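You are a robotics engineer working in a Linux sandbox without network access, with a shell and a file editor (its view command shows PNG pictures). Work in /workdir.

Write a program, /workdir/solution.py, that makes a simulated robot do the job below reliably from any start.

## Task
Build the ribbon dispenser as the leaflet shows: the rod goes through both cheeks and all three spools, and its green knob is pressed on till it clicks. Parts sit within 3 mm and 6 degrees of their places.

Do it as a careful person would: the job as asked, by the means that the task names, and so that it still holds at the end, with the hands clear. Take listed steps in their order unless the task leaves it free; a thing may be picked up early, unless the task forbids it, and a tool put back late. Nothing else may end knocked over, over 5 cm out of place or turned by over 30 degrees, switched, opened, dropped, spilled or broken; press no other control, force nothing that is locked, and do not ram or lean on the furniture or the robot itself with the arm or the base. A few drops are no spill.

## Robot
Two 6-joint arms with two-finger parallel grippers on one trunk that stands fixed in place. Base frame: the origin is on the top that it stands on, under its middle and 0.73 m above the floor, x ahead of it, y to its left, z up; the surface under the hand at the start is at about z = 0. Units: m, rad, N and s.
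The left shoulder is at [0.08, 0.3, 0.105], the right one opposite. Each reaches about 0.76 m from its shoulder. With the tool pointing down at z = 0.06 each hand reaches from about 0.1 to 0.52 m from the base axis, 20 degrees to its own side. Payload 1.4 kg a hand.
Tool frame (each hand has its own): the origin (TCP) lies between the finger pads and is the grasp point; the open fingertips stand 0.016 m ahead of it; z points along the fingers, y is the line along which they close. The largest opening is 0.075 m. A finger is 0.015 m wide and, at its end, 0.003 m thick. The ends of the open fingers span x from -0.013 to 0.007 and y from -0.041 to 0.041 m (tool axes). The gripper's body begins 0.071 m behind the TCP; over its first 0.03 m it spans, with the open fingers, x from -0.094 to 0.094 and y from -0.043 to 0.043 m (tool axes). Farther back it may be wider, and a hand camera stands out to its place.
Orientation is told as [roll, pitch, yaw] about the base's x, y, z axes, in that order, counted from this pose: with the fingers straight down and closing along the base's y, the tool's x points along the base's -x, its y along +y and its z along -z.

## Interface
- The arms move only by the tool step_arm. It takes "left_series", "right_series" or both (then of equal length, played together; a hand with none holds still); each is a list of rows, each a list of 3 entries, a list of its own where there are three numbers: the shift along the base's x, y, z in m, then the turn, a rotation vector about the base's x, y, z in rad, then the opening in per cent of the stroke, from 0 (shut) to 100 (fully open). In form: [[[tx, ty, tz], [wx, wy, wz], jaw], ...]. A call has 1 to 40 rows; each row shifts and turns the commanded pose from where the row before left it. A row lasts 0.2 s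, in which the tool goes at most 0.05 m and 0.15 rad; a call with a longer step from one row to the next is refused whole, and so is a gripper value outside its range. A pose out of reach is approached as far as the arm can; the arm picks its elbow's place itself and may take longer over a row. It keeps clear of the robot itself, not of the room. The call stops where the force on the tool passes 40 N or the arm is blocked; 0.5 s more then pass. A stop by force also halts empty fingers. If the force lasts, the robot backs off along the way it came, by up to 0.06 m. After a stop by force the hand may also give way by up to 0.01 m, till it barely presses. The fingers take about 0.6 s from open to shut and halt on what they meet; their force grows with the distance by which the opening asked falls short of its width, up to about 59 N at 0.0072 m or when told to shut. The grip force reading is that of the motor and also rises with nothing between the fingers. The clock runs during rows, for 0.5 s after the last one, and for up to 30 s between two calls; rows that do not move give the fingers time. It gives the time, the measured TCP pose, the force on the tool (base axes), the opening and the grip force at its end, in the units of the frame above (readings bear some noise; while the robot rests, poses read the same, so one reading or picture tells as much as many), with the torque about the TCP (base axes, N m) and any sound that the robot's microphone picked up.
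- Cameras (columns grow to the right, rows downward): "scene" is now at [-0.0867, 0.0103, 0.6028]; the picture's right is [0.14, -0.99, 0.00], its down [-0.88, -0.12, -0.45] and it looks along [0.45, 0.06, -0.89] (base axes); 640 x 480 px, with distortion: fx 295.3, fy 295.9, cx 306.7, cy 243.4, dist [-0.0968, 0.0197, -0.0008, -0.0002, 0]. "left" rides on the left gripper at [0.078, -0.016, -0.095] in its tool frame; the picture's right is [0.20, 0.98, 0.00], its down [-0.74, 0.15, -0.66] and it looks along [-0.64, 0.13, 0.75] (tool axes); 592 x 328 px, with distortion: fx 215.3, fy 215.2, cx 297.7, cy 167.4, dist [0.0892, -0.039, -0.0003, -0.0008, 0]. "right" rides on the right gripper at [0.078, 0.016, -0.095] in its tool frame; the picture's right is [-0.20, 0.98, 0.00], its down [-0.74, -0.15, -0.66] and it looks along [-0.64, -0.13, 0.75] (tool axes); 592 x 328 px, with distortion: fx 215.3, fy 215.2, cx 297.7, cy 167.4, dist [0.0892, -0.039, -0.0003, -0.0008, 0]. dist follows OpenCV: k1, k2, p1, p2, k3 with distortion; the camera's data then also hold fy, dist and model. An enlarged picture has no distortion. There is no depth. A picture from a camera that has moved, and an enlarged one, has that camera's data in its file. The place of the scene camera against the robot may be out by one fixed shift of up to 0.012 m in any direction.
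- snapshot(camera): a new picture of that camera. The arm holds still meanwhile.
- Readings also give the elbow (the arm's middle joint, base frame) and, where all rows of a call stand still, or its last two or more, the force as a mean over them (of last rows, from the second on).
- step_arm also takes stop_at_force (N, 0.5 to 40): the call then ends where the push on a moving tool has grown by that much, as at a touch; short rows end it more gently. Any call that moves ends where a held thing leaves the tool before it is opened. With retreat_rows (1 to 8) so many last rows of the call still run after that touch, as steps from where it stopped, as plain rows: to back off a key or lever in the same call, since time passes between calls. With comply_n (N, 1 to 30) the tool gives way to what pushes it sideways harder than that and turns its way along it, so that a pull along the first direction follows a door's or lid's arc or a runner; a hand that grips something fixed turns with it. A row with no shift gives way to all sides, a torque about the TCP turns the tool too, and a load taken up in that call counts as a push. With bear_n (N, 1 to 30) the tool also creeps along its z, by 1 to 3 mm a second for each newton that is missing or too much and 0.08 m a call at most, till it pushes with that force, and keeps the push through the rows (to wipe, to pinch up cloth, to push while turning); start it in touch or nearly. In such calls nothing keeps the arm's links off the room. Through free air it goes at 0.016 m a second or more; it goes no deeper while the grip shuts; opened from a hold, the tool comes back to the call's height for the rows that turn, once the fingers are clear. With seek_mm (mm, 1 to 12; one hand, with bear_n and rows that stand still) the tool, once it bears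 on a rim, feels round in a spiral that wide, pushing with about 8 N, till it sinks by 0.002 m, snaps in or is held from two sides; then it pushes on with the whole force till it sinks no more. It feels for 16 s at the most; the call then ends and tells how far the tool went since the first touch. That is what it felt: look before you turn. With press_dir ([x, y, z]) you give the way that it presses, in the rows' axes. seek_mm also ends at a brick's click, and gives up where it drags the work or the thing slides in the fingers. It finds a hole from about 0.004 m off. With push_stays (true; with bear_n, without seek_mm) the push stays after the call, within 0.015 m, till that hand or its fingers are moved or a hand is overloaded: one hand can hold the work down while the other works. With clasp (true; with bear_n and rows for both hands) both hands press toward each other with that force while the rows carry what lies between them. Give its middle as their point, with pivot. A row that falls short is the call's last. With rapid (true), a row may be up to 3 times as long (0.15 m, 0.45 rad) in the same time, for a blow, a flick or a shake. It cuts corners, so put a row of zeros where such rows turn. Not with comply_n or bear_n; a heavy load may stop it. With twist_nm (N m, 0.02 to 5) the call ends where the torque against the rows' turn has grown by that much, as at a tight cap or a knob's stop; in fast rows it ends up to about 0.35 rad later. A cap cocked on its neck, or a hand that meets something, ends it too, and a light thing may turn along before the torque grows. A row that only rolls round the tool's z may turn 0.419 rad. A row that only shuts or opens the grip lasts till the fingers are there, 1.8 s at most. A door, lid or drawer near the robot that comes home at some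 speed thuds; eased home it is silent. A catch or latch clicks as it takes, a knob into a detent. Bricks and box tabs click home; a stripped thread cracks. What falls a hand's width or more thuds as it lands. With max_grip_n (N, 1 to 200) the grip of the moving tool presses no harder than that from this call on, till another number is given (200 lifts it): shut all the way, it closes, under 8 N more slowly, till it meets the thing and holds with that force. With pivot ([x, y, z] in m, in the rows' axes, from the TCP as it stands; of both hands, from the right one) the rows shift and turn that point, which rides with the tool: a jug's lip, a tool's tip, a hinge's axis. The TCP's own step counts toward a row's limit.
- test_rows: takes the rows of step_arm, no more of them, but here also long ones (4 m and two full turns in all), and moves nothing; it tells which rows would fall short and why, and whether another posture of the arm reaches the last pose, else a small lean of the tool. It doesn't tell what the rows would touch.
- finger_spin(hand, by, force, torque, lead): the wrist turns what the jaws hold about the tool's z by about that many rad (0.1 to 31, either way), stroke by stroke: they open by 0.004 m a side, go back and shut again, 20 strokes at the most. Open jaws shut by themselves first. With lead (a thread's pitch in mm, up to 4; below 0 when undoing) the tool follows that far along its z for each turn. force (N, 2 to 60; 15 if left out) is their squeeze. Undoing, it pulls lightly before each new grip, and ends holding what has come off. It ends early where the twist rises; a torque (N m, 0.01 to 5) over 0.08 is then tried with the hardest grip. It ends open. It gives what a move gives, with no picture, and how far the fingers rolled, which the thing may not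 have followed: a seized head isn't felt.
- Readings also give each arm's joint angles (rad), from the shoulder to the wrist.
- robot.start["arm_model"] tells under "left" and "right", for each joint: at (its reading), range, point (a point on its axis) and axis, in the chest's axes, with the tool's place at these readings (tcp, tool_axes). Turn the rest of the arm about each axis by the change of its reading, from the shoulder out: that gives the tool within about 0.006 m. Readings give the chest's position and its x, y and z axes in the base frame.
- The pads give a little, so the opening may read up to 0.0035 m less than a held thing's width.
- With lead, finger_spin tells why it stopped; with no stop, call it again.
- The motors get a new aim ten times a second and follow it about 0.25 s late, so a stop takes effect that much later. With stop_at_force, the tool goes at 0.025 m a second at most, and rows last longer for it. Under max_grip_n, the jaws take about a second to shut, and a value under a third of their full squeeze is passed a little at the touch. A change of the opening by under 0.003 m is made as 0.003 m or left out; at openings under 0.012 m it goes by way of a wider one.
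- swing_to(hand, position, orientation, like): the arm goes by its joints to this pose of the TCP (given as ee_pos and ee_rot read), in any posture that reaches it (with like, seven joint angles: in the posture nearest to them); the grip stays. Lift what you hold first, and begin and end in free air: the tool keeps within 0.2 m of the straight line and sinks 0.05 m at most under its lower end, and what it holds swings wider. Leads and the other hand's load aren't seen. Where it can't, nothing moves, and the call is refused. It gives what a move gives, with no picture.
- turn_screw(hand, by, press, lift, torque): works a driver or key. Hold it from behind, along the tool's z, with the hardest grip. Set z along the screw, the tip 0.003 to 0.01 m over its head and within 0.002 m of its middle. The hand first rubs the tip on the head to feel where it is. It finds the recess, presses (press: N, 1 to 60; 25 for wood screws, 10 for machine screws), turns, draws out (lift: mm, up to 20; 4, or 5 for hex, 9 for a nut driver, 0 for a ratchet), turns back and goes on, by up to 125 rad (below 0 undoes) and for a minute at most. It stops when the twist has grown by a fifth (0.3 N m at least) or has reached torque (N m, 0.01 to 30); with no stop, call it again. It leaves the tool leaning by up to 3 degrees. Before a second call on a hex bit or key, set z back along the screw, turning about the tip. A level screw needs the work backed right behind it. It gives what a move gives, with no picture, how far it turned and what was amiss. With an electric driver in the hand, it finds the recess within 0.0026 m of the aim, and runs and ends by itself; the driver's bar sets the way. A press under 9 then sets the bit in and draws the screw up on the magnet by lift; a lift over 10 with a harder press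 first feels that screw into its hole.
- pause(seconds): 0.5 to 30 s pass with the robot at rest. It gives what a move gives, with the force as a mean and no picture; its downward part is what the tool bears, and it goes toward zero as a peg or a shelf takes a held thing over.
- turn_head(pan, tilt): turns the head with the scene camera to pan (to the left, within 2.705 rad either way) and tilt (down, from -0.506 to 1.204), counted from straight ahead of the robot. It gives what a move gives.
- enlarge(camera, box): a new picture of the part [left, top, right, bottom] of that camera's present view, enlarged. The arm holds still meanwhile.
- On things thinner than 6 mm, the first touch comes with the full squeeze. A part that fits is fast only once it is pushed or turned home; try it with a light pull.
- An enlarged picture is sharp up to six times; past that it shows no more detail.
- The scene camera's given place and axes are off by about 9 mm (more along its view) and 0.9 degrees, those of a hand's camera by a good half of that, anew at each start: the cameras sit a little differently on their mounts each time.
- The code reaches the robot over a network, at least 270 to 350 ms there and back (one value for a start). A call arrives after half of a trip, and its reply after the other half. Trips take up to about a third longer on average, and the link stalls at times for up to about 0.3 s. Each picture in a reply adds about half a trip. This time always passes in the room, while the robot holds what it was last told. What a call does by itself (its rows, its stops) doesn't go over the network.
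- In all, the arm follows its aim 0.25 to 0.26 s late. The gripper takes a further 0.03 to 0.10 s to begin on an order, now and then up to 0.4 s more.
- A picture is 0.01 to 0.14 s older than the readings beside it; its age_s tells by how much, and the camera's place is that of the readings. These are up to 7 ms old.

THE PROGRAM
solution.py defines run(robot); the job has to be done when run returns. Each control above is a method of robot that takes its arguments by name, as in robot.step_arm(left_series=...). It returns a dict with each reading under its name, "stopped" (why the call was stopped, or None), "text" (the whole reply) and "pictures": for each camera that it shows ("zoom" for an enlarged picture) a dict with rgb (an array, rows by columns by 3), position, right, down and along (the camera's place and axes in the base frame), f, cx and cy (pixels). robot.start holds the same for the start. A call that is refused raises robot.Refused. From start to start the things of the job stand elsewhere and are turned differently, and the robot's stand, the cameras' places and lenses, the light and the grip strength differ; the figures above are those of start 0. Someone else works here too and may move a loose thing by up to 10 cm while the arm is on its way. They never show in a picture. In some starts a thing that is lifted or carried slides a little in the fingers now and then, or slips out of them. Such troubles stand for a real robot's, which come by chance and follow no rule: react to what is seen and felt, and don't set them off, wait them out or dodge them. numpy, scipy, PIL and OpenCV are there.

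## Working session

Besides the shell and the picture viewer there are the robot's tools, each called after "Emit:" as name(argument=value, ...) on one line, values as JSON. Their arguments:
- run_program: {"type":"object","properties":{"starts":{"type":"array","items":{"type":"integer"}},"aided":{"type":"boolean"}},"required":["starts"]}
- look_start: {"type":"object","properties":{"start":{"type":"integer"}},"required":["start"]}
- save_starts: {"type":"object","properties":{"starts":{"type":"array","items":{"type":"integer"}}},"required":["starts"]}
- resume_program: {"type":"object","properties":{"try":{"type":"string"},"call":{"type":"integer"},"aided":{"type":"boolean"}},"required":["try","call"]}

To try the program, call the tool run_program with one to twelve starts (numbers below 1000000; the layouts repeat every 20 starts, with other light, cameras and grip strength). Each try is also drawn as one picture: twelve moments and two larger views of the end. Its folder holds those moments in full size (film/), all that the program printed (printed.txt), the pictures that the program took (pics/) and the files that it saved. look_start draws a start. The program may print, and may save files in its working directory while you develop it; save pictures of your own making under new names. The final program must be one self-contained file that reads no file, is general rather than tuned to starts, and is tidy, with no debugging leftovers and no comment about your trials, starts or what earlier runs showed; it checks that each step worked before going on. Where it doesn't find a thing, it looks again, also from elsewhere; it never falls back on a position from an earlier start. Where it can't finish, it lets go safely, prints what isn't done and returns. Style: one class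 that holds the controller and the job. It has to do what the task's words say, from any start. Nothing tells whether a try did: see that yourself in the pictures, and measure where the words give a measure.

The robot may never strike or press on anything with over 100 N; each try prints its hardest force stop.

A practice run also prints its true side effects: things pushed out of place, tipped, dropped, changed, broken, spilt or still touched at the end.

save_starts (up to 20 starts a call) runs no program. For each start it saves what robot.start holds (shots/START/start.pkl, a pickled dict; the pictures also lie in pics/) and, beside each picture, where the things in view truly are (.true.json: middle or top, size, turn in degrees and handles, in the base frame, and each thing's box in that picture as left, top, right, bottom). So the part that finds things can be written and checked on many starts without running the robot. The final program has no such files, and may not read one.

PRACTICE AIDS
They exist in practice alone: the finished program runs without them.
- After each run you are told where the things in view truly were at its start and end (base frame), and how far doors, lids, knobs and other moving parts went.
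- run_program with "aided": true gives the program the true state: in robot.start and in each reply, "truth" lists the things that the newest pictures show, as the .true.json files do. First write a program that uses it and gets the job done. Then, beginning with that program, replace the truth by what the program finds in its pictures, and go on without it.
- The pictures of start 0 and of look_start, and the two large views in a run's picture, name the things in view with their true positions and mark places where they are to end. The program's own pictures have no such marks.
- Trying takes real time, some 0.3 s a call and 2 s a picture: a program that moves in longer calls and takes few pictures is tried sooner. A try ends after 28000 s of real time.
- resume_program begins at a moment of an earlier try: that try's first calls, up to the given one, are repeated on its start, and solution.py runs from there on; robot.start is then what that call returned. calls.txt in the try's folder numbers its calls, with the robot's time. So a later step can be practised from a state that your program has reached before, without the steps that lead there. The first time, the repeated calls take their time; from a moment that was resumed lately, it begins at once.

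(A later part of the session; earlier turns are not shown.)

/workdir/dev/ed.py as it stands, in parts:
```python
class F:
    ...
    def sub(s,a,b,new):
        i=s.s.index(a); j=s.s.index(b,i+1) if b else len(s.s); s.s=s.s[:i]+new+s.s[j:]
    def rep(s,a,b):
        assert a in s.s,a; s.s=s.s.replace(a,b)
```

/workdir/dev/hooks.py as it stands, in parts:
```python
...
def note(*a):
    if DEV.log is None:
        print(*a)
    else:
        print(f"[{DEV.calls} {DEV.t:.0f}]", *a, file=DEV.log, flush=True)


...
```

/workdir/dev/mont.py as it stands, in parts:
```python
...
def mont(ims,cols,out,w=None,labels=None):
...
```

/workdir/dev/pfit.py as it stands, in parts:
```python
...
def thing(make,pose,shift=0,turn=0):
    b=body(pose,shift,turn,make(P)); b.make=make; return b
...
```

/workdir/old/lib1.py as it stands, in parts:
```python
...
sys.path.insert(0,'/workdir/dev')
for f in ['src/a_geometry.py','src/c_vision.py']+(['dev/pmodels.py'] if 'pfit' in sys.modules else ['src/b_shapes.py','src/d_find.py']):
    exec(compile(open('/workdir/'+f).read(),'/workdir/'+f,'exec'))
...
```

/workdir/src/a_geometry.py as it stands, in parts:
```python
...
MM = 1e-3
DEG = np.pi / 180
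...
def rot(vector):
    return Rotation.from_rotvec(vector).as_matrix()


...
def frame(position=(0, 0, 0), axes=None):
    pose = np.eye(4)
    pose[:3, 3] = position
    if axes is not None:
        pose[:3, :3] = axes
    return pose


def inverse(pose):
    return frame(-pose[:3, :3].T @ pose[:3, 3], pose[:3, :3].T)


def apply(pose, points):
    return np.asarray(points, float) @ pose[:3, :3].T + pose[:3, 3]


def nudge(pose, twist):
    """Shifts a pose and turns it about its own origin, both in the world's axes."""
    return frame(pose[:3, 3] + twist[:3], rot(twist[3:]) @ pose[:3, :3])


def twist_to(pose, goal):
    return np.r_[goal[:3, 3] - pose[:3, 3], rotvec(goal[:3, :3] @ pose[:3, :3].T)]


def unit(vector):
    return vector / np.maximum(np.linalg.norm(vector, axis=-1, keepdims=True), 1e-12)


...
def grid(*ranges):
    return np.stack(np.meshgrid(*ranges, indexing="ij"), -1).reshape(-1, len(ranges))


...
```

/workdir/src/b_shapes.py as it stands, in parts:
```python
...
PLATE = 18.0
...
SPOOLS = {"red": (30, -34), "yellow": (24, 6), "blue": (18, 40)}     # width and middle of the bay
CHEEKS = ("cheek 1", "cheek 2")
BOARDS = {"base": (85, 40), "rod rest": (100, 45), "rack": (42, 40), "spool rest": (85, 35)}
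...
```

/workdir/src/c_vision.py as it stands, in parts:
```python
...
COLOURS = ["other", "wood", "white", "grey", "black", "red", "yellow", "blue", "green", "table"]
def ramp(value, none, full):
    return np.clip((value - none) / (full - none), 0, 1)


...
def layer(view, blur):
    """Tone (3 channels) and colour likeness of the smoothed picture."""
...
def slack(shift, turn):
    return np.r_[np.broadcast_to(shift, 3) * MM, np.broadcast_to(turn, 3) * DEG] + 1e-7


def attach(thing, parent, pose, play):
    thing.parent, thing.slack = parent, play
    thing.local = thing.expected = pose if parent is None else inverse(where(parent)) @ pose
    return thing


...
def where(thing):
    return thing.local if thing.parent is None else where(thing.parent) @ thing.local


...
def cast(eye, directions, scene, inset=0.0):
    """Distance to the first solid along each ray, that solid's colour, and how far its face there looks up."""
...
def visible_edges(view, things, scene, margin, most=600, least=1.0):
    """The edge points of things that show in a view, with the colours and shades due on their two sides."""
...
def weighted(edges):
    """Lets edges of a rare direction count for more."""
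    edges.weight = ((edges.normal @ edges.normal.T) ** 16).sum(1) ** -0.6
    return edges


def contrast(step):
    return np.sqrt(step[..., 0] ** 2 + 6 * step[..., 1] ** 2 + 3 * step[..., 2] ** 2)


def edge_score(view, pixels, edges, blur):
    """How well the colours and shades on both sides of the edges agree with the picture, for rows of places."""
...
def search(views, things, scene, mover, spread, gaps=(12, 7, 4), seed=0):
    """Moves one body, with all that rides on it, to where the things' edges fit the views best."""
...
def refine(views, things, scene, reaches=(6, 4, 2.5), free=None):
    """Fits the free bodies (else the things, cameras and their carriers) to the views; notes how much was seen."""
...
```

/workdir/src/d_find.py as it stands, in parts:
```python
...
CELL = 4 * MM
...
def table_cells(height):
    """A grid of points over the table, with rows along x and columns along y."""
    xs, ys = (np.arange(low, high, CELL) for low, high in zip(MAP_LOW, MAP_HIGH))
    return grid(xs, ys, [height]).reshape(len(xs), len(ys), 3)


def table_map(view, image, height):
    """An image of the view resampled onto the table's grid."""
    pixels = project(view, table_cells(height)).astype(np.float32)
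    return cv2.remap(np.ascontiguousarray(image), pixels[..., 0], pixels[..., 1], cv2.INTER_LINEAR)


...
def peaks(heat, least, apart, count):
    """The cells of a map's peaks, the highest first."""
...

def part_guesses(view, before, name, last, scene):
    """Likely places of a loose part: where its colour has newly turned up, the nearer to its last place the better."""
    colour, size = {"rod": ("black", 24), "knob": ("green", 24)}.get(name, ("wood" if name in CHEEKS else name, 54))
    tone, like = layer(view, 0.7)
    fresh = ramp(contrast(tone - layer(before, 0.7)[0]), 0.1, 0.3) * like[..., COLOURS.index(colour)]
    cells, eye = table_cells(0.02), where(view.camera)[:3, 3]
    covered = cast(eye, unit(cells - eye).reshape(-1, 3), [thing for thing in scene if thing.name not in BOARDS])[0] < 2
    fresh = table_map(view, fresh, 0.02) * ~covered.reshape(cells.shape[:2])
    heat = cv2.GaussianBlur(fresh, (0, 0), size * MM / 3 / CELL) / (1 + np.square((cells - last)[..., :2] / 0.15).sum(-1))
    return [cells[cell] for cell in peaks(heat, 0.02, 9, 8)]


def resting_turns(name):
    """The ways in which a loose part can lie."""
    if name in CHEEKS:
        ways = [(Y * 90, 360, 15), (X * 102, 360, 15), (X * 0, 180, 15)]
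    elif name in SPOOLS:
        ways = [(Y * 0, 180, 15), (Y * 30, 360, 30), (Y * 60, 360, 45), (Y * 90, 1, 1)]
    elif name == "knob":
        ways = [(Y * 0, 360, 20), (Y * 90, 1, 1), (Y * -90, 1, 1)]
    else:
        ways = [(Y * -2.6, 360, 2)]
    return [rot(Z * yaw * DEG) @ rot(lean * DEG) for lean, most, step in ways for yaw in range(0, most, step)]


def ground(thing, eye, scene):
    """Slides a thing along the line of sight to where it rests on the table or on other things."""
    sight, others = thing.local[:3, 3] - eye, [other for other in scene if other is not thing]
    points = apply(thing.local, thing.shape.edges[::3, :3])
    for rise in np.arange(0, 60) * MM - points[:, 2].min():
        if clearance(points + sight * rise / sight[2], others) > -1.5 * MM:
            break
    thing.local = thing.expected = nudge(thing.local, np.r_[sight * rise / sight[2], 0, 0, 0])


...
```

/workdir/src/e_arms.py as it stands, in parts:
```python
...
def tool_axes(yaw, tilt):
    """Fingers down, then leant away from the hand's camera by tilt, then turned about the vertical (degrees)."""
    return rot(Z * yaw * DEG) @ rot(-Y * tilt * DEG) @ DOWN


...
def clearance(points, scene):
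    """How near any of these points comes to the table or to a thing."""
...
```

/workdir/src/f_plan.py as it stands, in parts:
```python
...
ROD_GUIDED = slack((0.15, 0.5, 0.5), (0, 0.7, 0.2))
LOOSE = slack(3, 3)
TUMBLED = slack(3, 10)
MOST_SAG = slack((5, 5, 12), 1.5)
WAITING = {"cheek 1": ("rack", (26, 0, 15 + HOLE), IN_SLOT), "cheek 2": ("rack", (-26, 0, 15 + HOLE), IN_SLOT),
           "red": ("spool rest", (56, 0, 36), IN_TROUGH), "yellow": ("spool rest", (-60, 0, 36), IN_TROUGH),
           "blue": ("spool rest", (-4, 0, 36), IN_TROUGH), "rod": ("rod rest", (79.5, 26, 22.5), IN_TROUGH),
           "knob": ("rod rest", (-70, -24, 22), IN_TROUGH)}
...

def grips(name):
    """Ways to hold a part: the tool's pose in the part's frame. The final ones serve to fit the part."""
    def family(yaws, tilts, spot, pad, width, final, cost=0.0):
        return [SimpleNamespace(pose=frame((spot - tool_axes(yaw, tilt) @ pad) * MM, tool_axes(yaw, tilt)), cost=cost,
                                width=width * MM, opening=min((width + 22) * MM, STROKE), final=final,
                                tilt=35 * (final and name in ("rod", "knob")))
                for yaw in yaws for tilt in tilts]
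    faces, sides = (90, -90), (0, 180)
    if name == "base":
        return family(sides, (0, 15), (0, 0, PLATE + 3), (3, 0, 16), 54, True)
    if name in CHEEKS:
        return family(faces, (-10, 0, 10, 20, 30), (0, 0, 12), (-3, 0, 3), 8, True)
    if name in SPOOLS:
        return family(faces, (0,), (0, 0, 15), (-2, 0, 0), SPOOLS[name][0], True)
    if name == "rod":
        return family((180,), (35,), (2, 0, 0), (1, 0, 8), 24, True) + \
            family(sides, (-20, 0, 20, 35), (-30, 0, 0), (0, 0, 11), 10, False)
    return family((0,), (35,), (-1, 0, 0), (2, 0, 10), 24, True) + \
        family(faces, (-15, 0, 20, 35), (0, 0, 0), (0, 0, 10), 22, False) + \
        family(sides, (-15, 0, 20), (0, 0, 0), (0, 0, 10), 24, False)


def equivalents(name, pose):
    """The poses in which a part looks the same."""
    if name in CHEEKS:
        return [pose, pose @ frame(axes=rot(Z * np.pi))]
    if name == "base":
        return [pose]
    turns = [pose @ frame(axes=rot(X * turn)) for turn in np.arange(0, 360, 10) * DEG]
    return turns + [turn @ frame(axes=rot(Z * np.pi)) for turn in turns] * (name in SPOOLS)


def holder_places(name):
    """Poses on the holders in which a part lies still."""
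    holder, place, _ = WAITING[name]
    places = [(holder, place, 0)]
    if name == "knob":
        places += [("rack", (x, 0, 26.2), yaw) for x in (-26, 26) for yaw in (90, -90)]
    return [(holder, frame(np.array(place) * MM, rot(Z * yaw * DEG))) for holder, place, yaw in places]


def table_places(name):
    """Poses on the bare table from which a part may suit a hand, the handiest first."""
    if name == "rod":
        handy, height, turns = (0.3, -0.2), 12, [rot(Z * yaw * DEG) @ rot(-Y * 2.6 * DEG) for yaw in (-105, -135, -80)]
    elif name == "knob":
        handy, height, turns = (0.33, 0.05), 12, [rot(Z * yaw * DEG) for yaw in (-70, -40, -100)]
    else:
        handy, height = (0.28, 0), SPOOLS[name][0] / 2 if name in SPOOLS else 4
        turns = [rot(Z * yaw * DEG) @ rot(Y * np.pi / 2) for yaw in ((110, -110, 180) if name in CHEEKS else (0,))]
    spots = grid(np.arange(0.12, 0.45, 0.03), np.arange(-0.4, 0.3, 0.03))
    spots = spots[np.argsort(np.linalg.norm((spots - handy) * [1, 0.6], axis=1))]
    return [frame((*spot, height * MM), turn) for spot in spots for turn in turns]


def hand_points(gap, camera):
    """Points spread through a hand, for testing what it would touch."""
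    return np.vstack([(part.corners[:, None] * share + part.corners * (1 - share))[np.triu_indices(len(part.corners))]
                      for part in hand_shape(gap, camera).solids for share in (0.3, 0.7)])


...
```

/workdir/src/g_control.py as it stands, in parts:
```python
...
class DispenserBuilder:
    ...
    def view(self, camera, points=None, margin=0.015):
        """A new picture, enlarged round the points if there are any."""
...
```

```bash
cd /workdir && cat dev/hooks.py dev/r_a.py dev/r_b.py dev/r_c.py dev/build.py dev/t23.py dev/lib.py dev/ed.py; cat dev/s.sh dev/l.sh dev/v.py
```

```text
# ================================================================ development hooks
import pickle as _pickle, time as _time, os as _os
np.set_printoptions(precision=2, suppress=True, linewidth=220)
DEV = SimpleNamespace(log=None, calls=0, t=0.0, truth={}, job=None, quiet=False, drop=None)
TRUE_NAMES = {"dispenser base": "base", "dispenser rod": "rod", "end knob": "knob", "red ribbon spool": "red",
              "yellow ribbon spool": "yellow", "blue ribbon spool": "blue", "slotted rack": "rack"}


def note(*a):
    if DEV.log is None:
        print(*a)
    else:
        print(f"[{DEV.calls} {DEV.t:.0f}]", *a, file=DEV.log, flush=True)


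def show(tw):
    return "(%.1f %.1f %.1f | %.1f %.1f %.1f)" % (*(tw[:3] / MM), *(tw[3:] / DEG))


def draw(view, things, scene, s=1):
    im = cv2.resize(view.rgb, None, fx=s, fy=s, interpolation=cv2.INTER_CUBIC)
    for t in things:
        e = visible_edges(view, [t], scene, 3, 1500)
        if not len(e.points):
            continue
        off, cl = find_edges(view, e, 2.5)
        for p, o, c in zip(e.pixels, off, cl):
            q = ((p + .5) * s - .5) * 16
            cv2.circle(im, (int(q[0]), int(q[1])), 12, (0, 255, 255) if abs(o) < 1.3 and c > .2 else (255, 0, 255), -1, cv2.LINE_AA, 4)
    return im


class Spy:
    def __init__(s, robot):
        s._r, s.start, s.Refused = robot, robot.start, robot.Refused
        s._truth(robot.start)

    def _truth(s, r):
        if r.get("truth"):
            d = {}
            for t in r["truth"]:
                d.setdefault(TRUE_NAMES.get(t["name"], t["name"]), []).append(dict(t, call=DEV.calls))
            DEV.truth.update(d)

    def __getattr__(s, name):
        def call(**k):
            cut = name == "step_arm" and DEV.drop is not None and DEV.drop(k)
            r = getattr(s._r, name)(**k)
            if cut:
                r["stopped"] = "injected drop"
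            DEV.calls += 1
            DEV.t = r.get("t", DEV.t)
            s._truth(r)
            with open("trace.pkl", "ab") as f:
                _pickle.dump((DEV.calls, name, k, {a: b for a, b in r.items() if a != "pictures"}), f)
            for p in r.get("pictures", {}).values():
                p["call"] = DEV.calls
            if name == "step_arm":
                opts = {a: b for a, b in k.items() if "series" not in a}
                hands = [h for h in HANDS if h + "_series" in k]
                extra = [l for l in r["text"].split("\n") if l.strip() and l.split(":")[0] not in r]
                extra += [f"{a}: {b}" for a, b in r.items() if not a.startswith(("left", "right", "chest", "head", "t", "pictures", "stopped"))]
                note("  step", len(k[hands[0] + "_series"]), opts or "", *["%s %s F%s g%.1f/%.0f" % (h[0], np.array(r[h + "_ee_pos"]) * 1e3, np.array(r[h + "_ft_force"]), r[h + "_finger_gap"] * 1e3, r[h + "_grasp_force"]) for h in hands],
                     "STOP " + r["stopped"] if r["stopped"] else "", *extra)
            return r
        return call


_make_view = make_view


def make_view(picture, camera):
    v = _make_view(picture, camera)
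    v.call = picture.get("call", 0)
    return v


MIDDLE = {"rod": (-76, 0, 0), "base": (0, 0, 17.5), "rod rest": (0, 0, 12), "spool rest": (0, 0, 9), "rack": (0, 0, 7.5), "cheek 1": (0, 0, -8.5), "cheek 2": (0, 0, -8.5)}


def versus(thing):
    ts = DEV.truth.get("dispenser cheek" if thing.name in CHEEKS else thing.name)
    if not ts or DEV.calls - ts[0]["call"] > 3:
        return ""
    p = apply(where(thing), np.array(MIDDLE.get(thing.name, (0, 0, 0))) * MM)
    t = min(ts, key=lambda t: np.linalg.norm(p - t["centre"]))
    extra = " y%.1f" % wrap(heading(where(thing)[:3, 0]) / DEG - t["yaw"], 360 if thing.name == "base" else 90) if thing.name in (*BOARDS, *CHEEKS) else ""
    return "(%.1f %.1f %.1f%s%s)" % (*((p - t["centre"]) / MM), extra, " t%d" % t["tilt"] if t["tilt"] % 90 else "")


def fit_report(views, things, scene):
    if DEV.log is not None:
        for v in views:
            cv2.imwrite(f"fit/{v.call:03d}.jpg", draw(v, things, scene)[:, :, ::-1], [cv2.IMWRITE_JPEG_QUALITY, 88])
    return " ".join(["  fit", ",".join(f"{v.camera.name[0]}{v.call}" for v in views), *["%s:%s%s" % (t.name.replace("cheek ", "c"), ",".join("%d" % (100 * a / b) if b > 9 else "-" for a, b in t.seen_by.values()), versus(t)) for t in things]])


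def dump_state(job, path, extra=None):
    for v in job.stand.views:
        v.layers.clear(); v.smooth = v.rgb = None
    names = {id(v): k for k, v in job.shapes.items() if isinstance(k, str)}
    with open(path, "wb") as f:
        p = _pickle.Pickler(f); p.persistent_id = lambda o: names.get(id(o))
        p.dump(dict({k: v for k, v in job.__dict__.items() if k not in ("robot", "shapes")}, extra=extra))


def load_state(path, robot=None):
    job = DispenserBuilder.__new__(DispenserBuilder)
    if not hasattr(DEV, "shapes"):
        DEV.shapes = all_shapes()
    job.shapes, job.robot = dict(DEV.shapes), robot
    u = _pickle.Unpickler(open(path, "rb")); u.persistent_load = job.shapes.get
    job.__dict__.update(u.load())
    return job


def checkpoint(job, tag):
    if DEV.log is not None:
        dump_state(job, f"state/{DEV.calls:03d}.pkl")
    note("CHECKPOINT", tag)


_look = DispenserBuilder.look


def _logged_look(self, *a, **k):
    if DEV.log is not None:
        dump_state(self, f"state/look{DEV.calls + 1:03d}.pkl", (a, k))
    return _look(self, *a, **k)


DispenserBuilder.look = _logged_look


def dev_start(robot):
    DEV.log = open("log.txt", "w")
    _os.makedirs("fit", exist_ok=True); _os.makedirs("state", exist_ok=True)
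    return Spy(robot)


def resumed(robot, run, call):
    import glob
    DEV.calls = call
    return load_state(glob.glob(f"/workdir/runs/{run}*")[0] + f"/state/{call:03d}.pkl", dev_start(robot))


def drop_once(job, names, seed=0):
    """Opens the fingers in the first long carry of each of these parts."""
    left, rng = list(names), np.random.default_rng(seed + int(job.robot.start["left_ee_pos"][0] * 1e4) + int(job.robot.start["pictures"]["scene"]["f"] * 10))

    def drop(k):
        for h in HANDS:
            rows, load = k.get(h + "_series"), job.hands[h].load
            if rows and load is not None and load.name in left:
                way = np.linalg.norm(np.cumsum([r[0][:2] for r in rows], 0), axis=1)
                if way[-1] > 0.05:
                    i = int(np.argmax(way > min(rng.choice([0.02, 0.03, 0.05, rng.uniform(0, way[-1])]), way[-1] - 0.005)))
                    left.remove(load.name)
                    note("DROP", load.name, i)
                    k[h + "_series"] = rows[:i] + [[r[0], r[1], 100.0] for r in rows[i:i + 2]] + [[[0, 0, 0], [0, 0, 0], j] for j in (100.0, 0.0)]
                    return True
    DEV.drop = drop
def run(robot):
    job = DispenserBuilder(dev_start(robot))
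    job.calibrate()
    job.survey()
    for k in range(2):
        try:
            job.build()
            break
        except RuntimeError as e:
            note("TROUBLE", e)
            checkpoint(job, "trouble")
            for c in CAMERAS:
                job.view(c)
            if any(h.load is not None for h in job.hands.values()) or "not where" not in str(e):
                return
            job.release(*HANDS)
            job.park(*HANDS)
            job.find_board(str(e)[4:-20], job.view("scene"))
    job.park(*HANDS)
    job.view("scene")
    checkpoint(job, "end")
    job.look(["scene"], job.things["base"])
    note("MISSING", job.missing())
def run(robot):
    job = resumed(robot, "024_start21", 150)
    job.build()
    job.park(*HANDS)
    job.look(["scene"], job.things["base"])
def run(robot):
    job = DispenserBuilder(dev_start(robot))
    job.calibrate()
    job.survey()
    job.place_base()
    order = ["cheek 1", "red", "rod", "knob", "yellow", "cheek 2", "blue"]
    drop_once(job, order)
    for name in order:
        try:
            part = job.things[name]
            start = where(part)
            carry = job.best_carry(name, start, start, HANDS, False)
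            job.lift(name, carry)
            h = job.hands[carry.hand]
            job.go(carry.hand, job.route(carry.hand, frame((0.22, 0.05 * h.side - 0.15 * (name == "rod"), 0.14), h.local[:3, :3]), 0.14 - 0.04 * (name in ("rod", "knob"))))
        except RuntimeError as e:
            note("TROUBLE", e)
        hint = where(part)[:3, 3] * [1, 1, 0]
        attach(part, None, frame(-9 * Z), LOOSE)
        for h in job.hands.values():
            h.load, h.opening = None, STROKE
        job.park(*HANDS)
        part.last = hint
        checkpoint(job, "lost " + name)
        job.view("scene")
        job.view("scene", [hint], 0.13)
        for t in DEV.truth.get("dispenser cheek" if name in CHEEKS else name):
            note("TRUE", name, t)
            job.view("scene", [t["centre"]], 0.11 if name == "rod" else 0.06)
"""build.py [tail.py]: development build (with hooks); build.py final: the clean file."""
import glob,sys,re
src=''.join(open(f).read() for f in sorted(glob.glob('/workdir/src/*.py')))
if sys.argv[1:]==['final']:
    src=re.sub(r'(?m)^ *(note|checkpoint)\(.*\n','',src)
else:
    src+=open('/workdir/dev/hooks.py').read()+'\n\n'+open(sys.argv[1]).read()
compile(src,'s','exec'); open('/workdir/solution.py','w').write(src); print(src.count('\n'),'lines')
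from lib import *
import ast
def cases(s):
    n=f'28.{s}'; L=open(rundir(n)+'/log.txt').read().split('\n'); out=[]
    for l in L:
        if 'CHECKPOINT lost' in l: out.append(dict(n=n,c=int(l[1:].split()[0]),name=l.split('lost ')[1],true=[]))
        elif ' TRUE ' in l: out[-1]['true'].append(ast.literal_eval(l[l.index('{'):]))
    return out
if __name__=='__main__':
  only=sys.argv[2].split(',') if sys.argv[2:] else None
  for s in map(int,sys.argv[1].split(',')):
    cs=cases(s); job=state(cs[0]['n'],cs[0]['c'],''); cam=job.cameras['scene']; n=cs[0]['n']
    before=make_view(pic(n,8),cam)
    saved=pickle.load(open(f'/workdir/my/loose{s}.pkl','rb')) if os.path.exists(f'/workdir/my/loose{s}.pkl') else {}
    for k in cs:
        name=k['name']; part=job.things[name]; t0=time.time()
        over=make_view(pic(n,k['c']+1),cam)
        if only and name.split()[0] not in only:
            attach(part,None,saved[name],LOOSE); before=over; continue
        attach(part,None,frame(-9*Z),LOOSE)
        others=[apply(where(job.things[o]),[0,0,-.0085]) for o in CHEEKS if o!=name] if name in CHEEKS else [np.zeros(3)]
        i=int(np.argmax([np.linalg.norm(t['centre']-others[0]) for t in k['true']])); t=k['true'][i]
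        view=make_view(pic(n,k['c']+3+i),cam)
        gs=part_guesses(over,before,name,state(n,k['c'],'').things[name].last,job.scene()); before=over
        d=[abs(np.linalg.norm(g[:2]-t['centre'][:2])-(0.076 if name=='rod' else 0)) for g in gs]
        j=int(np.argmin(np.array(d)+0.02*np.arange(len(d)))) if gs else -1
        spot=gs[j] if gs and d[j]<0.035 else (np.array(t['centre']) if name!='rod' else gs[0])
        q,part.local=fit_loose(view,part,job.scene(),spot); part.expected=part.local; saved[name]=part.local
        p=apply(part.local,np.array(MIDDLE.get(name,(0,0,0)))*MM)
        print(s,name,'guess',j,np.round(np.array(d)[:j+1]*1e3),'q %.2f'%q,'err',(p-t['centre'])/MM,'axis z %.0f'%np.degrees(np.arcsin(part.local[2,0])),'true tilt',t['tilt'],'%.1fs'%(time.time()-t0),flush=True)
        cv2.imwrite(f'/workdir/my/loose_{s}_{name.replace(" ","")}.jpg',draw(view,[part],job.scene())[:,:,::-1])
    pickle.dump(saved,open(f'/workdir/my/loose{s}.pkl','wb'))
import pickle,sys,time,glob,json,os
sys.path.insert(0,'/workdir/dev')
exec(compile(''.join(open(f).read() for f in sorted(glob.glob('/workdir/src/*.py')))+open('/workdir/dev/hooks.py').read(),'all','exec'))
from mont import mont
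from picmap import rundir,picfile
def pic(n,call):
    f=picfile(n,call)
    return dict(json.load(open(f[:-3]+'json')),rgb=cv2.imread(f)[:,:,::-1].copy(),call=call)
class Replay:
    def __init__(s,n,call): s.n,s.call=n,call
    def enlarge(s,camera,box=None):
        s.call+=1; p=pic(s.n,s.call-1); return dict(pictures={'zoom':p,camera:p})
    snapshot=enlarge
def state(n,call,kind='look'): return load_state(f'{rundir(n)}/state/{kind}{call:03d}.pkl',Replay(n,call+(kind=='')))
def trace(n):
    f=open(rundir(n)+'/trace.pkl','rb'); out=[]
    while f.peek(1): out.append(pickle.load(f))
    return out
class F:
    def __init__(s,p): s.p='/workdir/'+p; s.s=open(s.p).read()
    def __enter__(s): return s
    def __exit__(s,*a):
        if a[0] is None: open(s.p,'w').write(s.s)
    def sub(s,a,b,new):
        i=s.s.index(a); j=s.s.index(b,i+1) if b else len(s.s); s.s=s.s[:i]+new+s.s[j:]
    def rep(s,a,b):
        assert a in s.s,a; s.s=s.s.replace(a,b)
#!/bin/bash
# s.sh RUN [pattern] [width]: summary of all starts of a run
for d in /workdir/runs/$1*; do echo "== $(basename $d)"; grep -E "${2:-TROUBLE|MISSING|STOP|heard|station}" $d/log.txt | sed -E 's/ (red|yellow|blue):[^)]*\)//g; s/ +/ /g' | cut -c1-${3:-220}; grep -A30 Traceback $d/printed.txt | tail -4; done
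#!/bin/bash
# l.sh [dir-glob] [egrep pattern] [width]
d=$(ls -d /workdir/runs/${1:-*}* | tail -1); grep -E "${2:-.}" $d/log.txt | cut -c1-${3:-200}; grep -A30 Traceback $d/printed.txt | tail -8
"""v.py cols width run:call,call run:call ... ; prefix call with p for the raw picture"""
import sys,glob,cv2
sys.path.insert(0,'/workdir/dev')
from mont import mont
from picmap import *
ims=[];lab=[]
for a in sys.argv[3:]:
    r,cs=a.split(':'); d=rundir(r)
    for c in cs.split(','):
        f=(glob.glob(f'{d}/fit/{int(c):03d}.jpg') if c[0]!='p' else []) or [picfile(r,int(c.lstrip("p")))]
        if f: ims.append(cv2.imread(f[0])[:,:,::-1].copy()); lab.append(f'{r}:{c}')
mont(ims,int(sys.argv[1]),'/workdir/my/a.png',int(sys.argv[2]),lab)
```

```bash
cd /workdir && mkdir -p bak && cp -r src bak/src_ctx6_start && cat > /tmp/e1.py <<'EOF'
from ed import F
with F('src/f_plan.py') as f:
    f.rep("LOOSE = slack(3, 3)\n", "LOOSE = slack(4, 3)\n")
    f.sub("def grips(name):", "def equivalents", '''def grips(name):
    """Ways to hold a part: the tool's pose in the part's frame. The final ones serve to fit the part.

    The first family of each part suits it as it waits in its holder, the others as it may lie after a fall."""
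    def family(yaws, tilts, spot, pad, width, final, cost=0.0, play=0.7):
        return [SimpleNamespace(pose=frame((spot - tool_axes(yaw, tilt) @ pad) * MM, tool_axes(yaw, tilt)), cost=cost,
                                width=width * MM, final=final, play=play, tilt=35 * (final and name in ("rod", "knob")))
                for yaw in yaws for tilt in tilts]
    faces, sides = (90, -90), (0, 180)
    if name == "base":
        return family(sides, (0, 15), (0, 0, PLATE + 3), (3, 0, 16), 54, True)
    if name in CHEEKS:
        return family(faces, (-10, 0, 10, 20, 30), (0, 0, 12), (-3, 0, 3), 8, True) + \\
            family((90,), (-55, -35, 45, 60), (0, 0, 10), (-3, 0, 3), 8, True, 1) + \\
            family((90,), (-102, 102), (0, 0, -10), (-3, 0, 10), 8, False) + \\
            family((0,), (-48, -25, 25, 52), (0, 0, -8), (2.4, 0, 16.5), 53, True, 2, 4) + \\
            family((0,), (-110, -90, -70, 70, 90, 110), (0, 0, -8), (2.4, 0, 14.4), 53, False, 0, 4)
    if name in SPOOLS:
        return family((90,), (0,), (0, 0, 15), (-2, 0, 0), SPOOLS[name][0], True) + \\
            family((0,), (-48, -25, 0), (0, 0, 0), (2, 0, 11), 53, True, 2, 3) + \\
            family((0,), (25, 52), (0, 0, 0), (-3, 0, 8), 53, True, 2, 3) + \\
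            family((0,), (70, 90, 110), (0, 0, 0), (0, 0, 10), 53, False, 0, 3)
    if name == "rod":
        return family((180,), (35,), (2, 0, 0), (1, 0, 8), 24, True) + \\
            [grip for x in (30, 55, 80) for grip in family(sides, (-20, 0, 20, 35), (-x, 0, 0), (1, 0, 12), 10, False, x / 40)]
    return family((0,), (35,), (-1, 0, 0), (2, 0, 10), 24, True) + \\
        family(faces, (0,), (0, 0, 0), (0, 0, 10), 22, False) + \\
        family(sides, (-43, -15, 0, 20, 47), (0, 0, 0), (0, 0, 10), 24, False)


''')
    f.sub("def holder_places(name):", "def hand_points", '''def holder_places(name):
    """Poses on the holders into which a part can be lowered."""
    holder, place, _ = WAITING[name]
    places = [(holder, place, 0)] * (name not in CHEEKS)
    if name == "knob":
        places += [("rack", (x, 0, 26.2), yaw) for x in (-26, 26) for yaw in (90, -90)]
    return [(holder, frame(np.array(place) * MM, rot(Z * yaw * DEG))) for holder, place, yaw in places]


def table_places(name, points):
    """Poses on the table from which a part with these points may suit a hand, the handiest first."""
    if name == "rod":
        handy, ways = (0.3, -0.2), [(Y * -2.6, yaw) for yaw in (-105, -135, -80)]
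    elif name == "knob":
        handy, ways = (0.33, 0.05), [(Y * 0, yaw) for yaw in (-70, -40, -100)]
    elif name in SPOOLS:
        handy, ways = (0.28, 0), [(Y * 90, 0), (Y * 0, 45), (Y * 0, -45)]
    else:
        handy, ways = (0.28, 0), [(Y * 90, 125), (Y * 90, -125), (Y * 90, 180), (X * 102, -45), (X * 102, -135)]
    turns = [rot(Z * yaw * DEG) @ rot(lean * DEG) for lean, yaw in ways]
    spots = grid(np.arange(0.12, 0.45, 0.03), np.arange(-0.4, 0.3, 0.03))
    spots = spots[np.argsort(np.linalg.norm((spots - handy) * [1, 0.6], axis=1))]
    return [frame((*spot, -(points @ turn[2]).min()), turn) for spot in spots for turn in turns]


''')
with F('src/d_find.py') as f:
    f.sub("def part_guesses(", "def resting_turns", '''def part_guesses(view, before, name, last, scene):
    """Likely places of a loose part: where its colour has newly turned up, the nearer to its last place the better."""
    colour, size = {"rod": ("black", 24), "knob": ("green", 24)}.get(name, ("wood" if name in CHEEKS else name, 54))
    tone, like = layer(view, 0.7)
    fresh, cells, eye = like[..., COLOURS.index(colour)], table_cells(0.02), where(view.camera)[:3, 3]
    if before.camera is view.camera:
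        fresh = fresh * ramp(contrast(tone - layer(before, 0.7)[0]), 0.1, 0.3)
    if before.camera is view.camera or colour != "wood":
        scene = [thing for thing in scene if thing.name not in BOARDS]
    covered = cast(eye, unit(cells - eye).reshape(-1, 3), scene)[0] < 2
    fresh = table_map(view, fresh, 0.02) * ~covered.reshape(cells.shape[:2])
    heat = cv2.GaussianBlur(fresh, (0, 0), size * MM / 3 / CELL) / (1 + np.square((cells - last)[..., :2] / 0.15).sum(-1))
    return [cells[cell] for cell in peaks(heat, 0.02, 9, 6)]


''')
    f.sub("def ground(", None, '''def ground(thing, eye, scene, pitches=(0,)):
    """Slides and pitches a thing along the lines of sight to where it rests lowest on the table or on other things."""
    sight, others, rests = thing.local[:3, 3] - eye, [other for other in scene if other is not thing], []
    for pitch in pitches:
        pose = nudge(thing.local, np.r_[0, 0, 0, unit(np.cross(sight, thing.local[:3, 0])) * pitch * DEG])
        points = apply(pose, thing.shape.edges[::3, :3])
        for rise in np.arange(0, 60) * MM - points[:, 2].min():
            if clearance(points + sight * rise / sight[2], others) > -1.5 * MM:
                break
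        rests.append((points[:, 2].mean() + rise, nudge(pose, np.r_[sight * rise / sight[2], 0, 0, 0])))
    thing.local = thing.expected = min(rests, key=lambda rest: rest[0])[1]


def fit_quality(view, thing, scene):
    """How surely a fitted part is there; not at all if it only covers another part of its shape."""
    eye = where(view.camera)[:3, 3]
    twins = [other for other in scene if other is not thing and {other.name, thing.name} == set(CHEEKS)]
    sights = [unit(apply(where(part), [0 * Z, -0.03 * Z]) - eye) for part in (thing, *twins)]
    return thing.seen * thing.count / (thing.count + 15) * all(np.abs(sights[0] - sight).max() > 0.01 for sight in sights[1:])


def fit_loose(view, thing, scene, spot):
    """Tries a loose part round a spot in all ways in which it can lie; gives the best fit's quality and pose."""
    camera, starts, fits, long = where(view.camera), [], [], thing.name == "rod"
    scale = view.focal[0] / apply(inverse(camera), spot)[2]
    shifts = grid(*[np.linspace(-1, 1, 33) * (24, 12)[long] * MM] * 2)
    for backdrop in ("other", "wood"):
        matches = []
        for turn in resting_turns(thing.name):
            attach(thing, None, frame(spot, turn), TUMBLED)
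            edges = weighted(visible_edges(view, [thing], [thing], 3 * MM * scale, 200, 0.4))
            edges.sides[edges.sides == 0] = COLOURS.index(backdrop)
            scores = edge_score(view, edges.pixels + scale * shifts[:, None], edges, 1.5)
            matches.append((scores.max(), frame(spot + camera[:3, :2] @ shifts[scores.argmax()], turn)))
        for _ in range(10):
            starts.append(max(matches, key=lambda match: match[0])[1])
            matches = [match for match in matches if np.linalg.norm(twist_to(match[1], starts[-1])[3:]) > 7 * DEG]
    for seed, thing.local in enumerate(starts):
        ground(thing, camera[:3, 3], scene)
        search([view], [thing], scene, thing, TUMBLED / (1, 3)[long], (7, 5, 3) if long else (12, 7, 4), seed)
        for _ in range(2):
            ground(thing, camera[:3, 3], scene)
            refine([view], [thing], scene, free=[thing])
        fits.append((fit_quality(view, thing, scene), thing.local))
    note("   loose", thing.name, np.array([fit[0] for fit in fits]))
    quality, thing.local = max(fits, key=lambda fit: fit[0])
    ground(thing, camera[:3, 3], scene, np.arange(-15, 16, 1.5) if long else (0,))
    return quality, thing.local
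''')
EOF
PYTHONPATH=dev python3 /tmp/e1.py && cd dev && (OMP_NUM_THREADS=1 python3 t23.py 52,53,54,55 rod > /tmp/o1 & OMP_NUM_THREADS=1 python3 t23.py 56,57,58,59 rod > /tmp/o2; wait; cat /tmp/o1 /tmp/o2)
```

```text
   loose rod [0.86 0.35 0.23 0.23 0.22 0.22 0.23 0.3  0.06 0.23 0.23 0.23 0.22 0.25 0.23 0.23 0.23 0.86 0.24 0.14]
52 rod guess 0 [0.] q 0.86 err [-1.18  0.25  0.07] axis z 2 true tilt 93 8.2s
   loose rod [0.27 0.33 0.65 0.19 0.66 0.15 0.14 0.12 0.69 0.1  0.29 0.08 0.35 0.12 0.32 0.08 0.08 0.11 0.12 0.14]
53 rod guess 0 [2.] q 0.69 err [ 0.4  -1.1  -2.08] axis z 2 true tilt 93 9.4s
   loose rod [0.29 0.23 0.54 0.24 0.3  0.27 0.15 0.31 0.25 0.32 0.29 0.23 0.26 0.29 0.5  0.12 0.18 0.26 0.16 0.22]
54 rod guess 0 [4.] q 0.54 err [ 1.68 -0.45  0.74] axis z -2 true tilt 90 9.7s
   loose rod [0.44 0.21 0.36 0.11 0.19 0.12 0.12 0.1  0.77 0.26 0.13 0.44 0.12 0.11 0.35 0.12 0.6  0.17 0.18 0.44]
55 rod guess 0 [2.] q 0.77 err [-0.03 -1.72 -1.42] axis z 2 true tilt 93 8.9s
   loose rod [0.22 0.14 0.2  0.08 0.13 0.1  0.12 0.23 0.42 0.13 0.11 0.19 0.1  0.12 0.13 0.43 0.18 0.15 0.14 0.23]
56 rod guess 0 [1.] q 0.43 err [-16.33  -3.83  13.85] axis z -9 true tilt 93 10.1s
   loose rod [0.66 0.22 0.14 0.21 0.23 0.1  0.18 0.15 0.12 0.28 0.24 0.07 0.21 0.15 0.2  0.29 0.15 0.07 0.21 0.06]
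57 rod guess 0 [7.] q 0.66 err [-4.24  9.11  2.28] axis z 9 true tilt 90 11.1s
   loose rod [0.66 0.16 0.15 0.23 0.17 0.21 0.11 0.21 0.13 0.19 0.1  0.14 0.13 0.13 0.12 0.11 0.12 0.19 0.13 0.07]
58 rod guess 0 [1.] q 0.66 err [-0.09  0.   -1.09] axis z 3 true tilt 93 10.4s
   loose rod [0.2  0.27 0.12 0.22 0.55 0.22 0.25 0.18 0.16 0.08 0.13 0.08 0.11 0.12 0.23 0.22 0.51 0.12 0.21 0.12]
59 rod guess 0 [1.] q 0.55 err [-2.18 -0.72 -0.96] axis z 2 true tilt 93 10.1s
```

```bash
cd /workdir && cat dev/mont.py && python3 - <<'EOF'
import sys,cv2
sys.path.insert(0,'dev')
from mont import mont
fs=['loose_54_rod','loose_56_rod','loose_57_rod','loose_59_rod']
mont([cv2.imread(f'my/{f}.jpg')[:,:,::-1].copy() for f in fs],2,'my/a.png',600,fs)
EOF
grep "TRUE rod" runs/028_start5[67]*/log.txt | cut -c1-400
```

```text
import cv2,numpy as np,pickle,sys
def mont(ims,cols,out,w=None,labels=None):
    w=w or max(i.shape[1] for i in ims)
    ims=[cv2.resize(i,(w,int(round(i.shape[0]*w/i.shape[1]))),interpolation=cv2.INTER_AREA) for i in ims]
    if labels:
        for i,l in zip(ims,labels): cv2.putText(i,str(l),(4,18),0,.55,(255,0,255),2)
    rows=[]
    for k in range(0,len(ims),cols):
        r=ims[k:k+cols]; h=max(i.shape[0] for i in r)
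        r=[np.pad(i,((0,h-i.shape[0]),(0,0),(0,0))) for i in r]; r+= [np.zeros_like(r[0])]*(cols-len(r))
        rows.append(np.hstack(r))
    cv2.imwrite(out,np.vstack(rows)[:,:,::-1])
if __name__=='__main__':
    L=pickle.load(open(sys.argv[1]+'/log.pkl','rb'))
    idx=[int(a) for a in sys.argv[3].split(',')]
    mont([L[i]['pic']['rgb'] for i in idx],int(sys.argv[2]),'/workdir/my/a.png',int(sys.argv[4]) if len(sys.argv)>4 else None,[f"{i} {L[i]['tag']}" for i in idx])
runs/028_start56/log.txt:[84 172] TRUE rod {'name': 'dispenser rod', 'centre': [0.42, -0.111, 0.014], 'size': [0.024, 0.024, 0.174], 'yaw': 179.0, 'tilt': 93, 'foot_top_z': [-0.006, 0.034], 'call': 84}
runs/028_start57/log.txt:[69 126] TRUE rod {'name': 'dispenser rod', 'centre': [0.319, -0.283, 0.023], 'size': [0.024, 0.024, 0.174], 'yaw': 9.0, 'tilt': 90, 'foot_top_z': [0.006, 0.04], 'call': 69}
```

View /workdir/my/a.png

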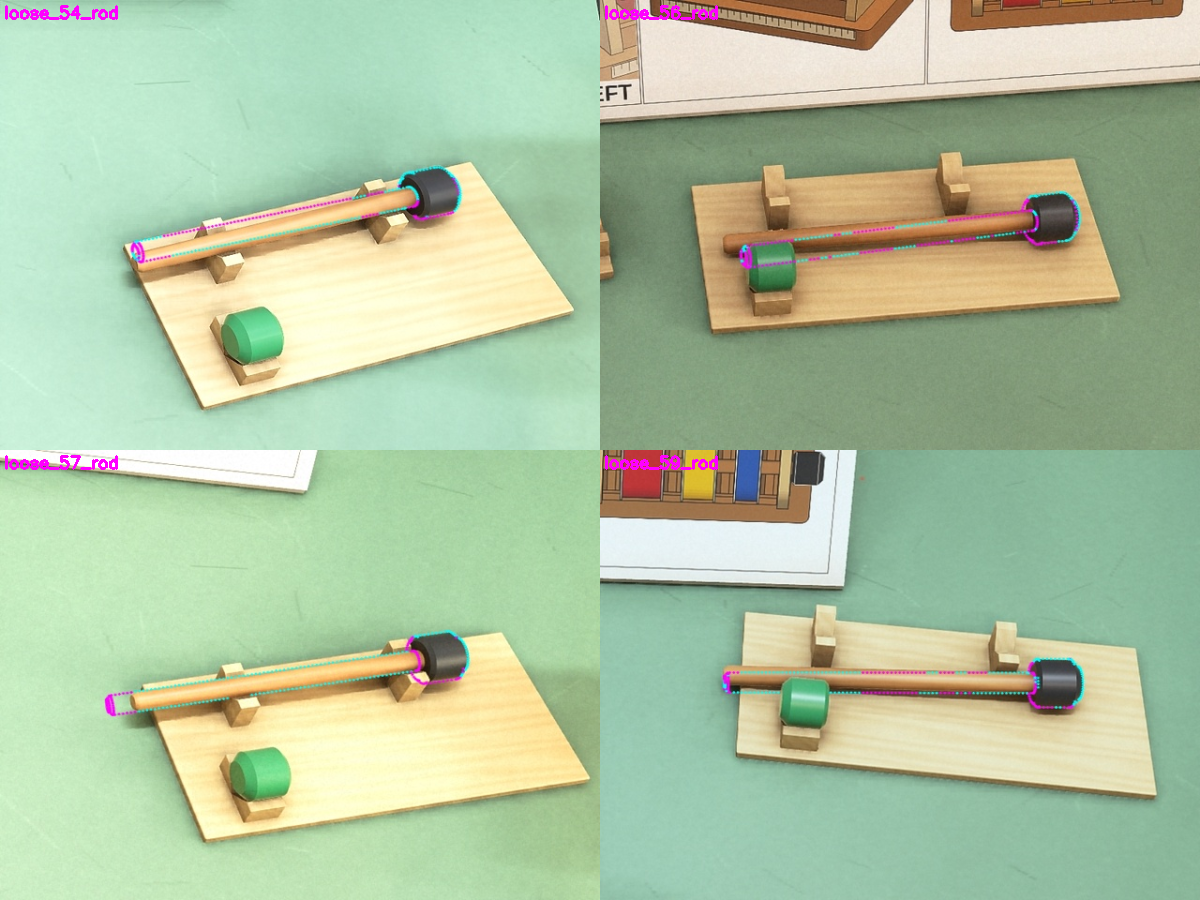

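```bash
cd /workdir && cat > /tmp/e2.py <<'EOF'
from ed import F
with F('src/d_find.py') as f:
    f.sub("        for rise in np.arange(0, 60) * MM", "    thing.local = thing.expected = min(", '''        for rise in np.arange(0, 60, 1.5) * MM - points[:, 2].min():
            shift = sight * rise / sight[2]
            overlap = -clearance(points + shift, others)
            rests.append((points[:, 2].mean() + rise + 3 * overlap, nudge(pose, np.r_[shift, 0, 0, 0])))
            if overlap < MM:
                break
''')
    f.sub("    for seed, thing.local in enumerate(starts):", None, '''    for seed, start in enumerate(starts + [None] * 8):
        thing.local = start if start is not None else sorted(fits, key=lambda fit: -fit[0])[2 * (seed % 2)][1]
        ground(thing, camera[:3, 3], scene, np.arange(-16, 17, 2) if long and start is None else (0,))
        search([view], [thing], scene, thing, TUMBLED / (1, 3)[long], (7, 5, 3) if long else (12, 7, 4), seed)
        for _ in range(2):
            ground(thing, camera[:3, 3], scene, np.arange(-6, 7, 2) if long else (0,))
            refine([view], [thing], scene, free=[thing])
        fits.append((fit_quality(view, thing, scene), thing.local))
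    note("   loose", thing.name, np.array([fit[0] for fit in fits]))
    quality, thing.local = max(fits, key=lambda fit: fit[0])
    ground(thing, camera[:3, 3], scene, np.arange(-10, 11) if long else (0,))
    return quality, thing.local
''')
EOF
PYTHONPATH=dev python3 /tmp/e2.py && cd dev && (OMP_NUM_THREADS=1 python3 t23.py 52,53,54,55 > /tmp/o1 & OMP_NUM_THREADS=1 python3 t23.py 56,57,58,59 > /tmp/o2; wait; cat /tmp/o1 /tmp/o2 | grep -v loose)
```

```text
52 cheek 1 guess 4 [164. 270. 306. 277.  12.] q 0.69 err [-1.89 -0.86  0.41] axis z -89 true tilt 90 7.2s
52 red guess 0 [12.] q 0.79 err [-1.34 -0.19  0.03] axis z -0 true tilt 90 8.1s
52 rod guess 0 [0.] q 0.86 err [-1.18  0.25  0.07] axis z 2 true tilt 93 13.4s
52 knob guess 0 [4.] q 0.76 err [-0.94 -0.27  0.02] axis z -0 true tilt 90 4.0s
52 yellow guess 0 [13.] q 0.71 err [ 0.48  0.19 -1.63] axis z -46 true tilt 136 8.5s
52 cheek 2 guess 1 [153.  17.] q 0.74 err [-1.88 -1.2   0.9 ] axis z -89 true tilt 90 5.2s
52 blue guess 0 [1.] q 0.74 err [-0.56 -0.48  0.3 ] axis z -57 true tilt 33 7.4s
53 cheek 1 guess 2 [107. 130.  18.] q 0.67 err [-0.74 -0.69  0.31] axis z -89 true tilt 90 7.0s
53 red guess 0 [9.] q 0.89 err [-0.9  -0.46  0.28] axis z -1 true tilt 90 7.4s
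53 rod guess 0 [2.] q 0.70 err [-0.58 -0.19 -0.66] axis z 3 true tilt 93 20.3s
53 knob guess 0 [4.] q 0.77 err [-1.58  0.65  0.01] axis z 0 true tilt 90 3.9s
53 yellow guess 0 [9.] q 0.82 err [-1.41  0.4   0.16] axis z -58 true tilt 32 7.6s
53 cheek 2 guess 0 [5.] q 0.50 err [-34.81  -0.89  24.88] axis z 8 true tilt 43 7.0s
53 blue guess 0 [2.] q 0.82 err [-0.84  0.04  0.09] axis z -90 true tilt 180 6.8s
54 cheek 1 guess 0 [147.] q 0.71 err [-5.57 -4.61 10.91] axis z 0 true tilt 0 7.4s
54 red guess 0 [9.] q 0.78 err [ 0.29  0.27 -1.52] axis z -0 true tilt 90 8.2s
54 rod guess 0 [4.] q 0.57 err [  9.96  -5.51 -13.38] axis z 2 true tilt 90 20.4s
54 knob guess 0 [2.] q 0.86 err [-0.68 -0.38  0.01] axis z 90 true tilt 180 4.1s
54 yellow guess 0 [10.] q 0.72 err [-1.48  0.32 -0.05] axis z -0 true tilt 90 8.0s
54 cheek 2 guess 0 [7.] q 0.73 err [-1.95 -0.84  0.63] axis z -87 true tilt 90 7.5s
54 blue guess 0 [14.] q 0.76 err [-0.95  0.1  -0.03] axis z -0 true tilt 90 7.8s
55 cheek 1 guess 0 [134.] q 0.62 err [-19.92   2.93   9.14] axis z -6 true tilt 0 7.6s
55 red guess 0 [5.] q 0.73 err [-1.52  1.04  0.45] axis z 2 true tilt 90 7.5s
55 rod guess 0 [2.] q 0.62 err [-4.18  0.49 -0.49] axis z 3 true tilt 93 15.7s
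55 knob guess 0 [4.] q 0.72 err [-1.11  0.31 -0.01] axis z -0 true tilt 90 4.3s
55 yellow guess 0 [7.] q 0.71 err [-1.   -0.67  0.  ] axis z -0 true tilt 90 8.0s
55 cheek 2 guess 1 [112.   2.] q 0.75 err [-1.24 -0.44  0.55] axis z 0 true tilt 103 6.9s
55 blue guess 0 [16.] q 0.78 err [-1.42 -0.21 -0.21] axis z 8 true tilt 98 7.8s
56 cheek 1 guess 0 [7.] q 0.55 err [-1.37  0.59  0.5 ] axis z 0 true tilt 103 7.3s
56 red guess 0 [11.] q 0.81 err [-1.81 -1.18  0.18] axis z -1 true tilt 90 8.4s
56 rod guess 0 [1.] q 0.56 err [-3.18 -0.36 -0.66] axis z 3 true tilt 93 23.9s
56 knob guess 0 [3.] q 0.69 err [-0.7   0.27 -0.49] axis z 0 true tilt 90 4.2s
56 yellow guess 0 [8.] q 0.59 err [9.78 3.25 0.25] axis z -2 true tilt 90 7.3s
56 cheek 2 guess 0 [17.] q 0.63 err [-1.93 -0.77  0.38] axis z -89 true tilt 90 7.9s
56 blue guess 0 [9.] q 0.94 err [-2.16 -0.66 -0.07] axis z 0 true tilt 90 9.2s
57 cheek 1 guess 2 [ 98. 128.  12.] q 0.70 err [-1.84  0.34  0.41] axis z -89 true tilt 90 7.5s
57 red guess 0 [5.] q 0.57 err [-1.57 -0.14  0.03] axis z -0 true tilt 90 7.2s
57 rod guess 0 [7.] q 0.84 err [  7.66  -6.5  -13.93] axis z 2 true tilt 90 28.8s
57 knob guess 0 [7.] q 0.71 err [-1.6  -0.12 -0.01] axis z 0 true tilt 90 4.1s
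57 yellow guess 0 [4.] q 0.66 err [-1.74  0.29 -0.06] axis z -0 true tilt 90 7.1s
57 cheek 2 guess 0 [301.] q 0.71 err [-5.93 -3.89 10.17] axis z -0 true tilt 0 7.9s
57 blue guess 0 [17.] q 0.81 err [-1.89  0.23  0.52] axis z -4 true tilt 86 8.3s
58 cheek 1 guess 1 [163.   6.] q 0.77 err [-1.6  -1.03  0.53] axis z -89 true tilt 90 7.9s
58 red guess 0 [8.] q 0.83 err [-1.52 -0.89 -0.02] axis z -0 true tilt 90 8.3s
58 rod guess 0 [1.] q 0.67 err [-0.2  -0.28 -0.55] axis z 3 true tilt 93 19.7s
58 knob guess 0 [4.] q 0.72 err [-0.73 -0.42  0.02] axis z 90 true tilt 180 4.1s
58 yellow guess 0 [9.] q 0.70 err [-0.58  0.29 -1.56] axis z 0 true tilt 90 8.3s
58 cheek 2 guess 0 [6.] q 0.82 err [-1.41 -0.67  0.33] axis z -1 true tilt 0 7.1s
58 blue guess -1 [] q 0.72 err [-1.04 -0.44 -1.44] axis z -0 true tilt 90 7.7s
59 cheek 1 guess 0 [9.] q 0.77 err [-1.9   0.19  0.48] axis z 0 true tilt 103 7.4s
59 red guess 0 [9.] q 0.75 err [-0.09 -0.16 -1.49] axis z -0 true tilt 90 8.0s
59 rod guess 0 [1.] q 0.38 err [ 29.58 -13.35  -4.67] axis z 2 true tilt 93 24.2s
59 knob guess 0 [9.] q 0.77 err [-1.28 -0.36  0.04] axis z -90 true tilt 0 3.7s
59 yellow guess 0 [13.] q 0.74 err [-1.81 -0.12 -0.07] axis z -0 true tilt 90 8.4s
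59 cheek 2 guess 2 [117.  60.   4.] q 0.71 err [-5.08 -1.21  3.53] axis z -84 true tilt 90 7.3s
59 blue guess 0 [7.] q 0.79 err [-2.38 -0.81 -0.03] axis z -0 true tilt 90 8.4s
```

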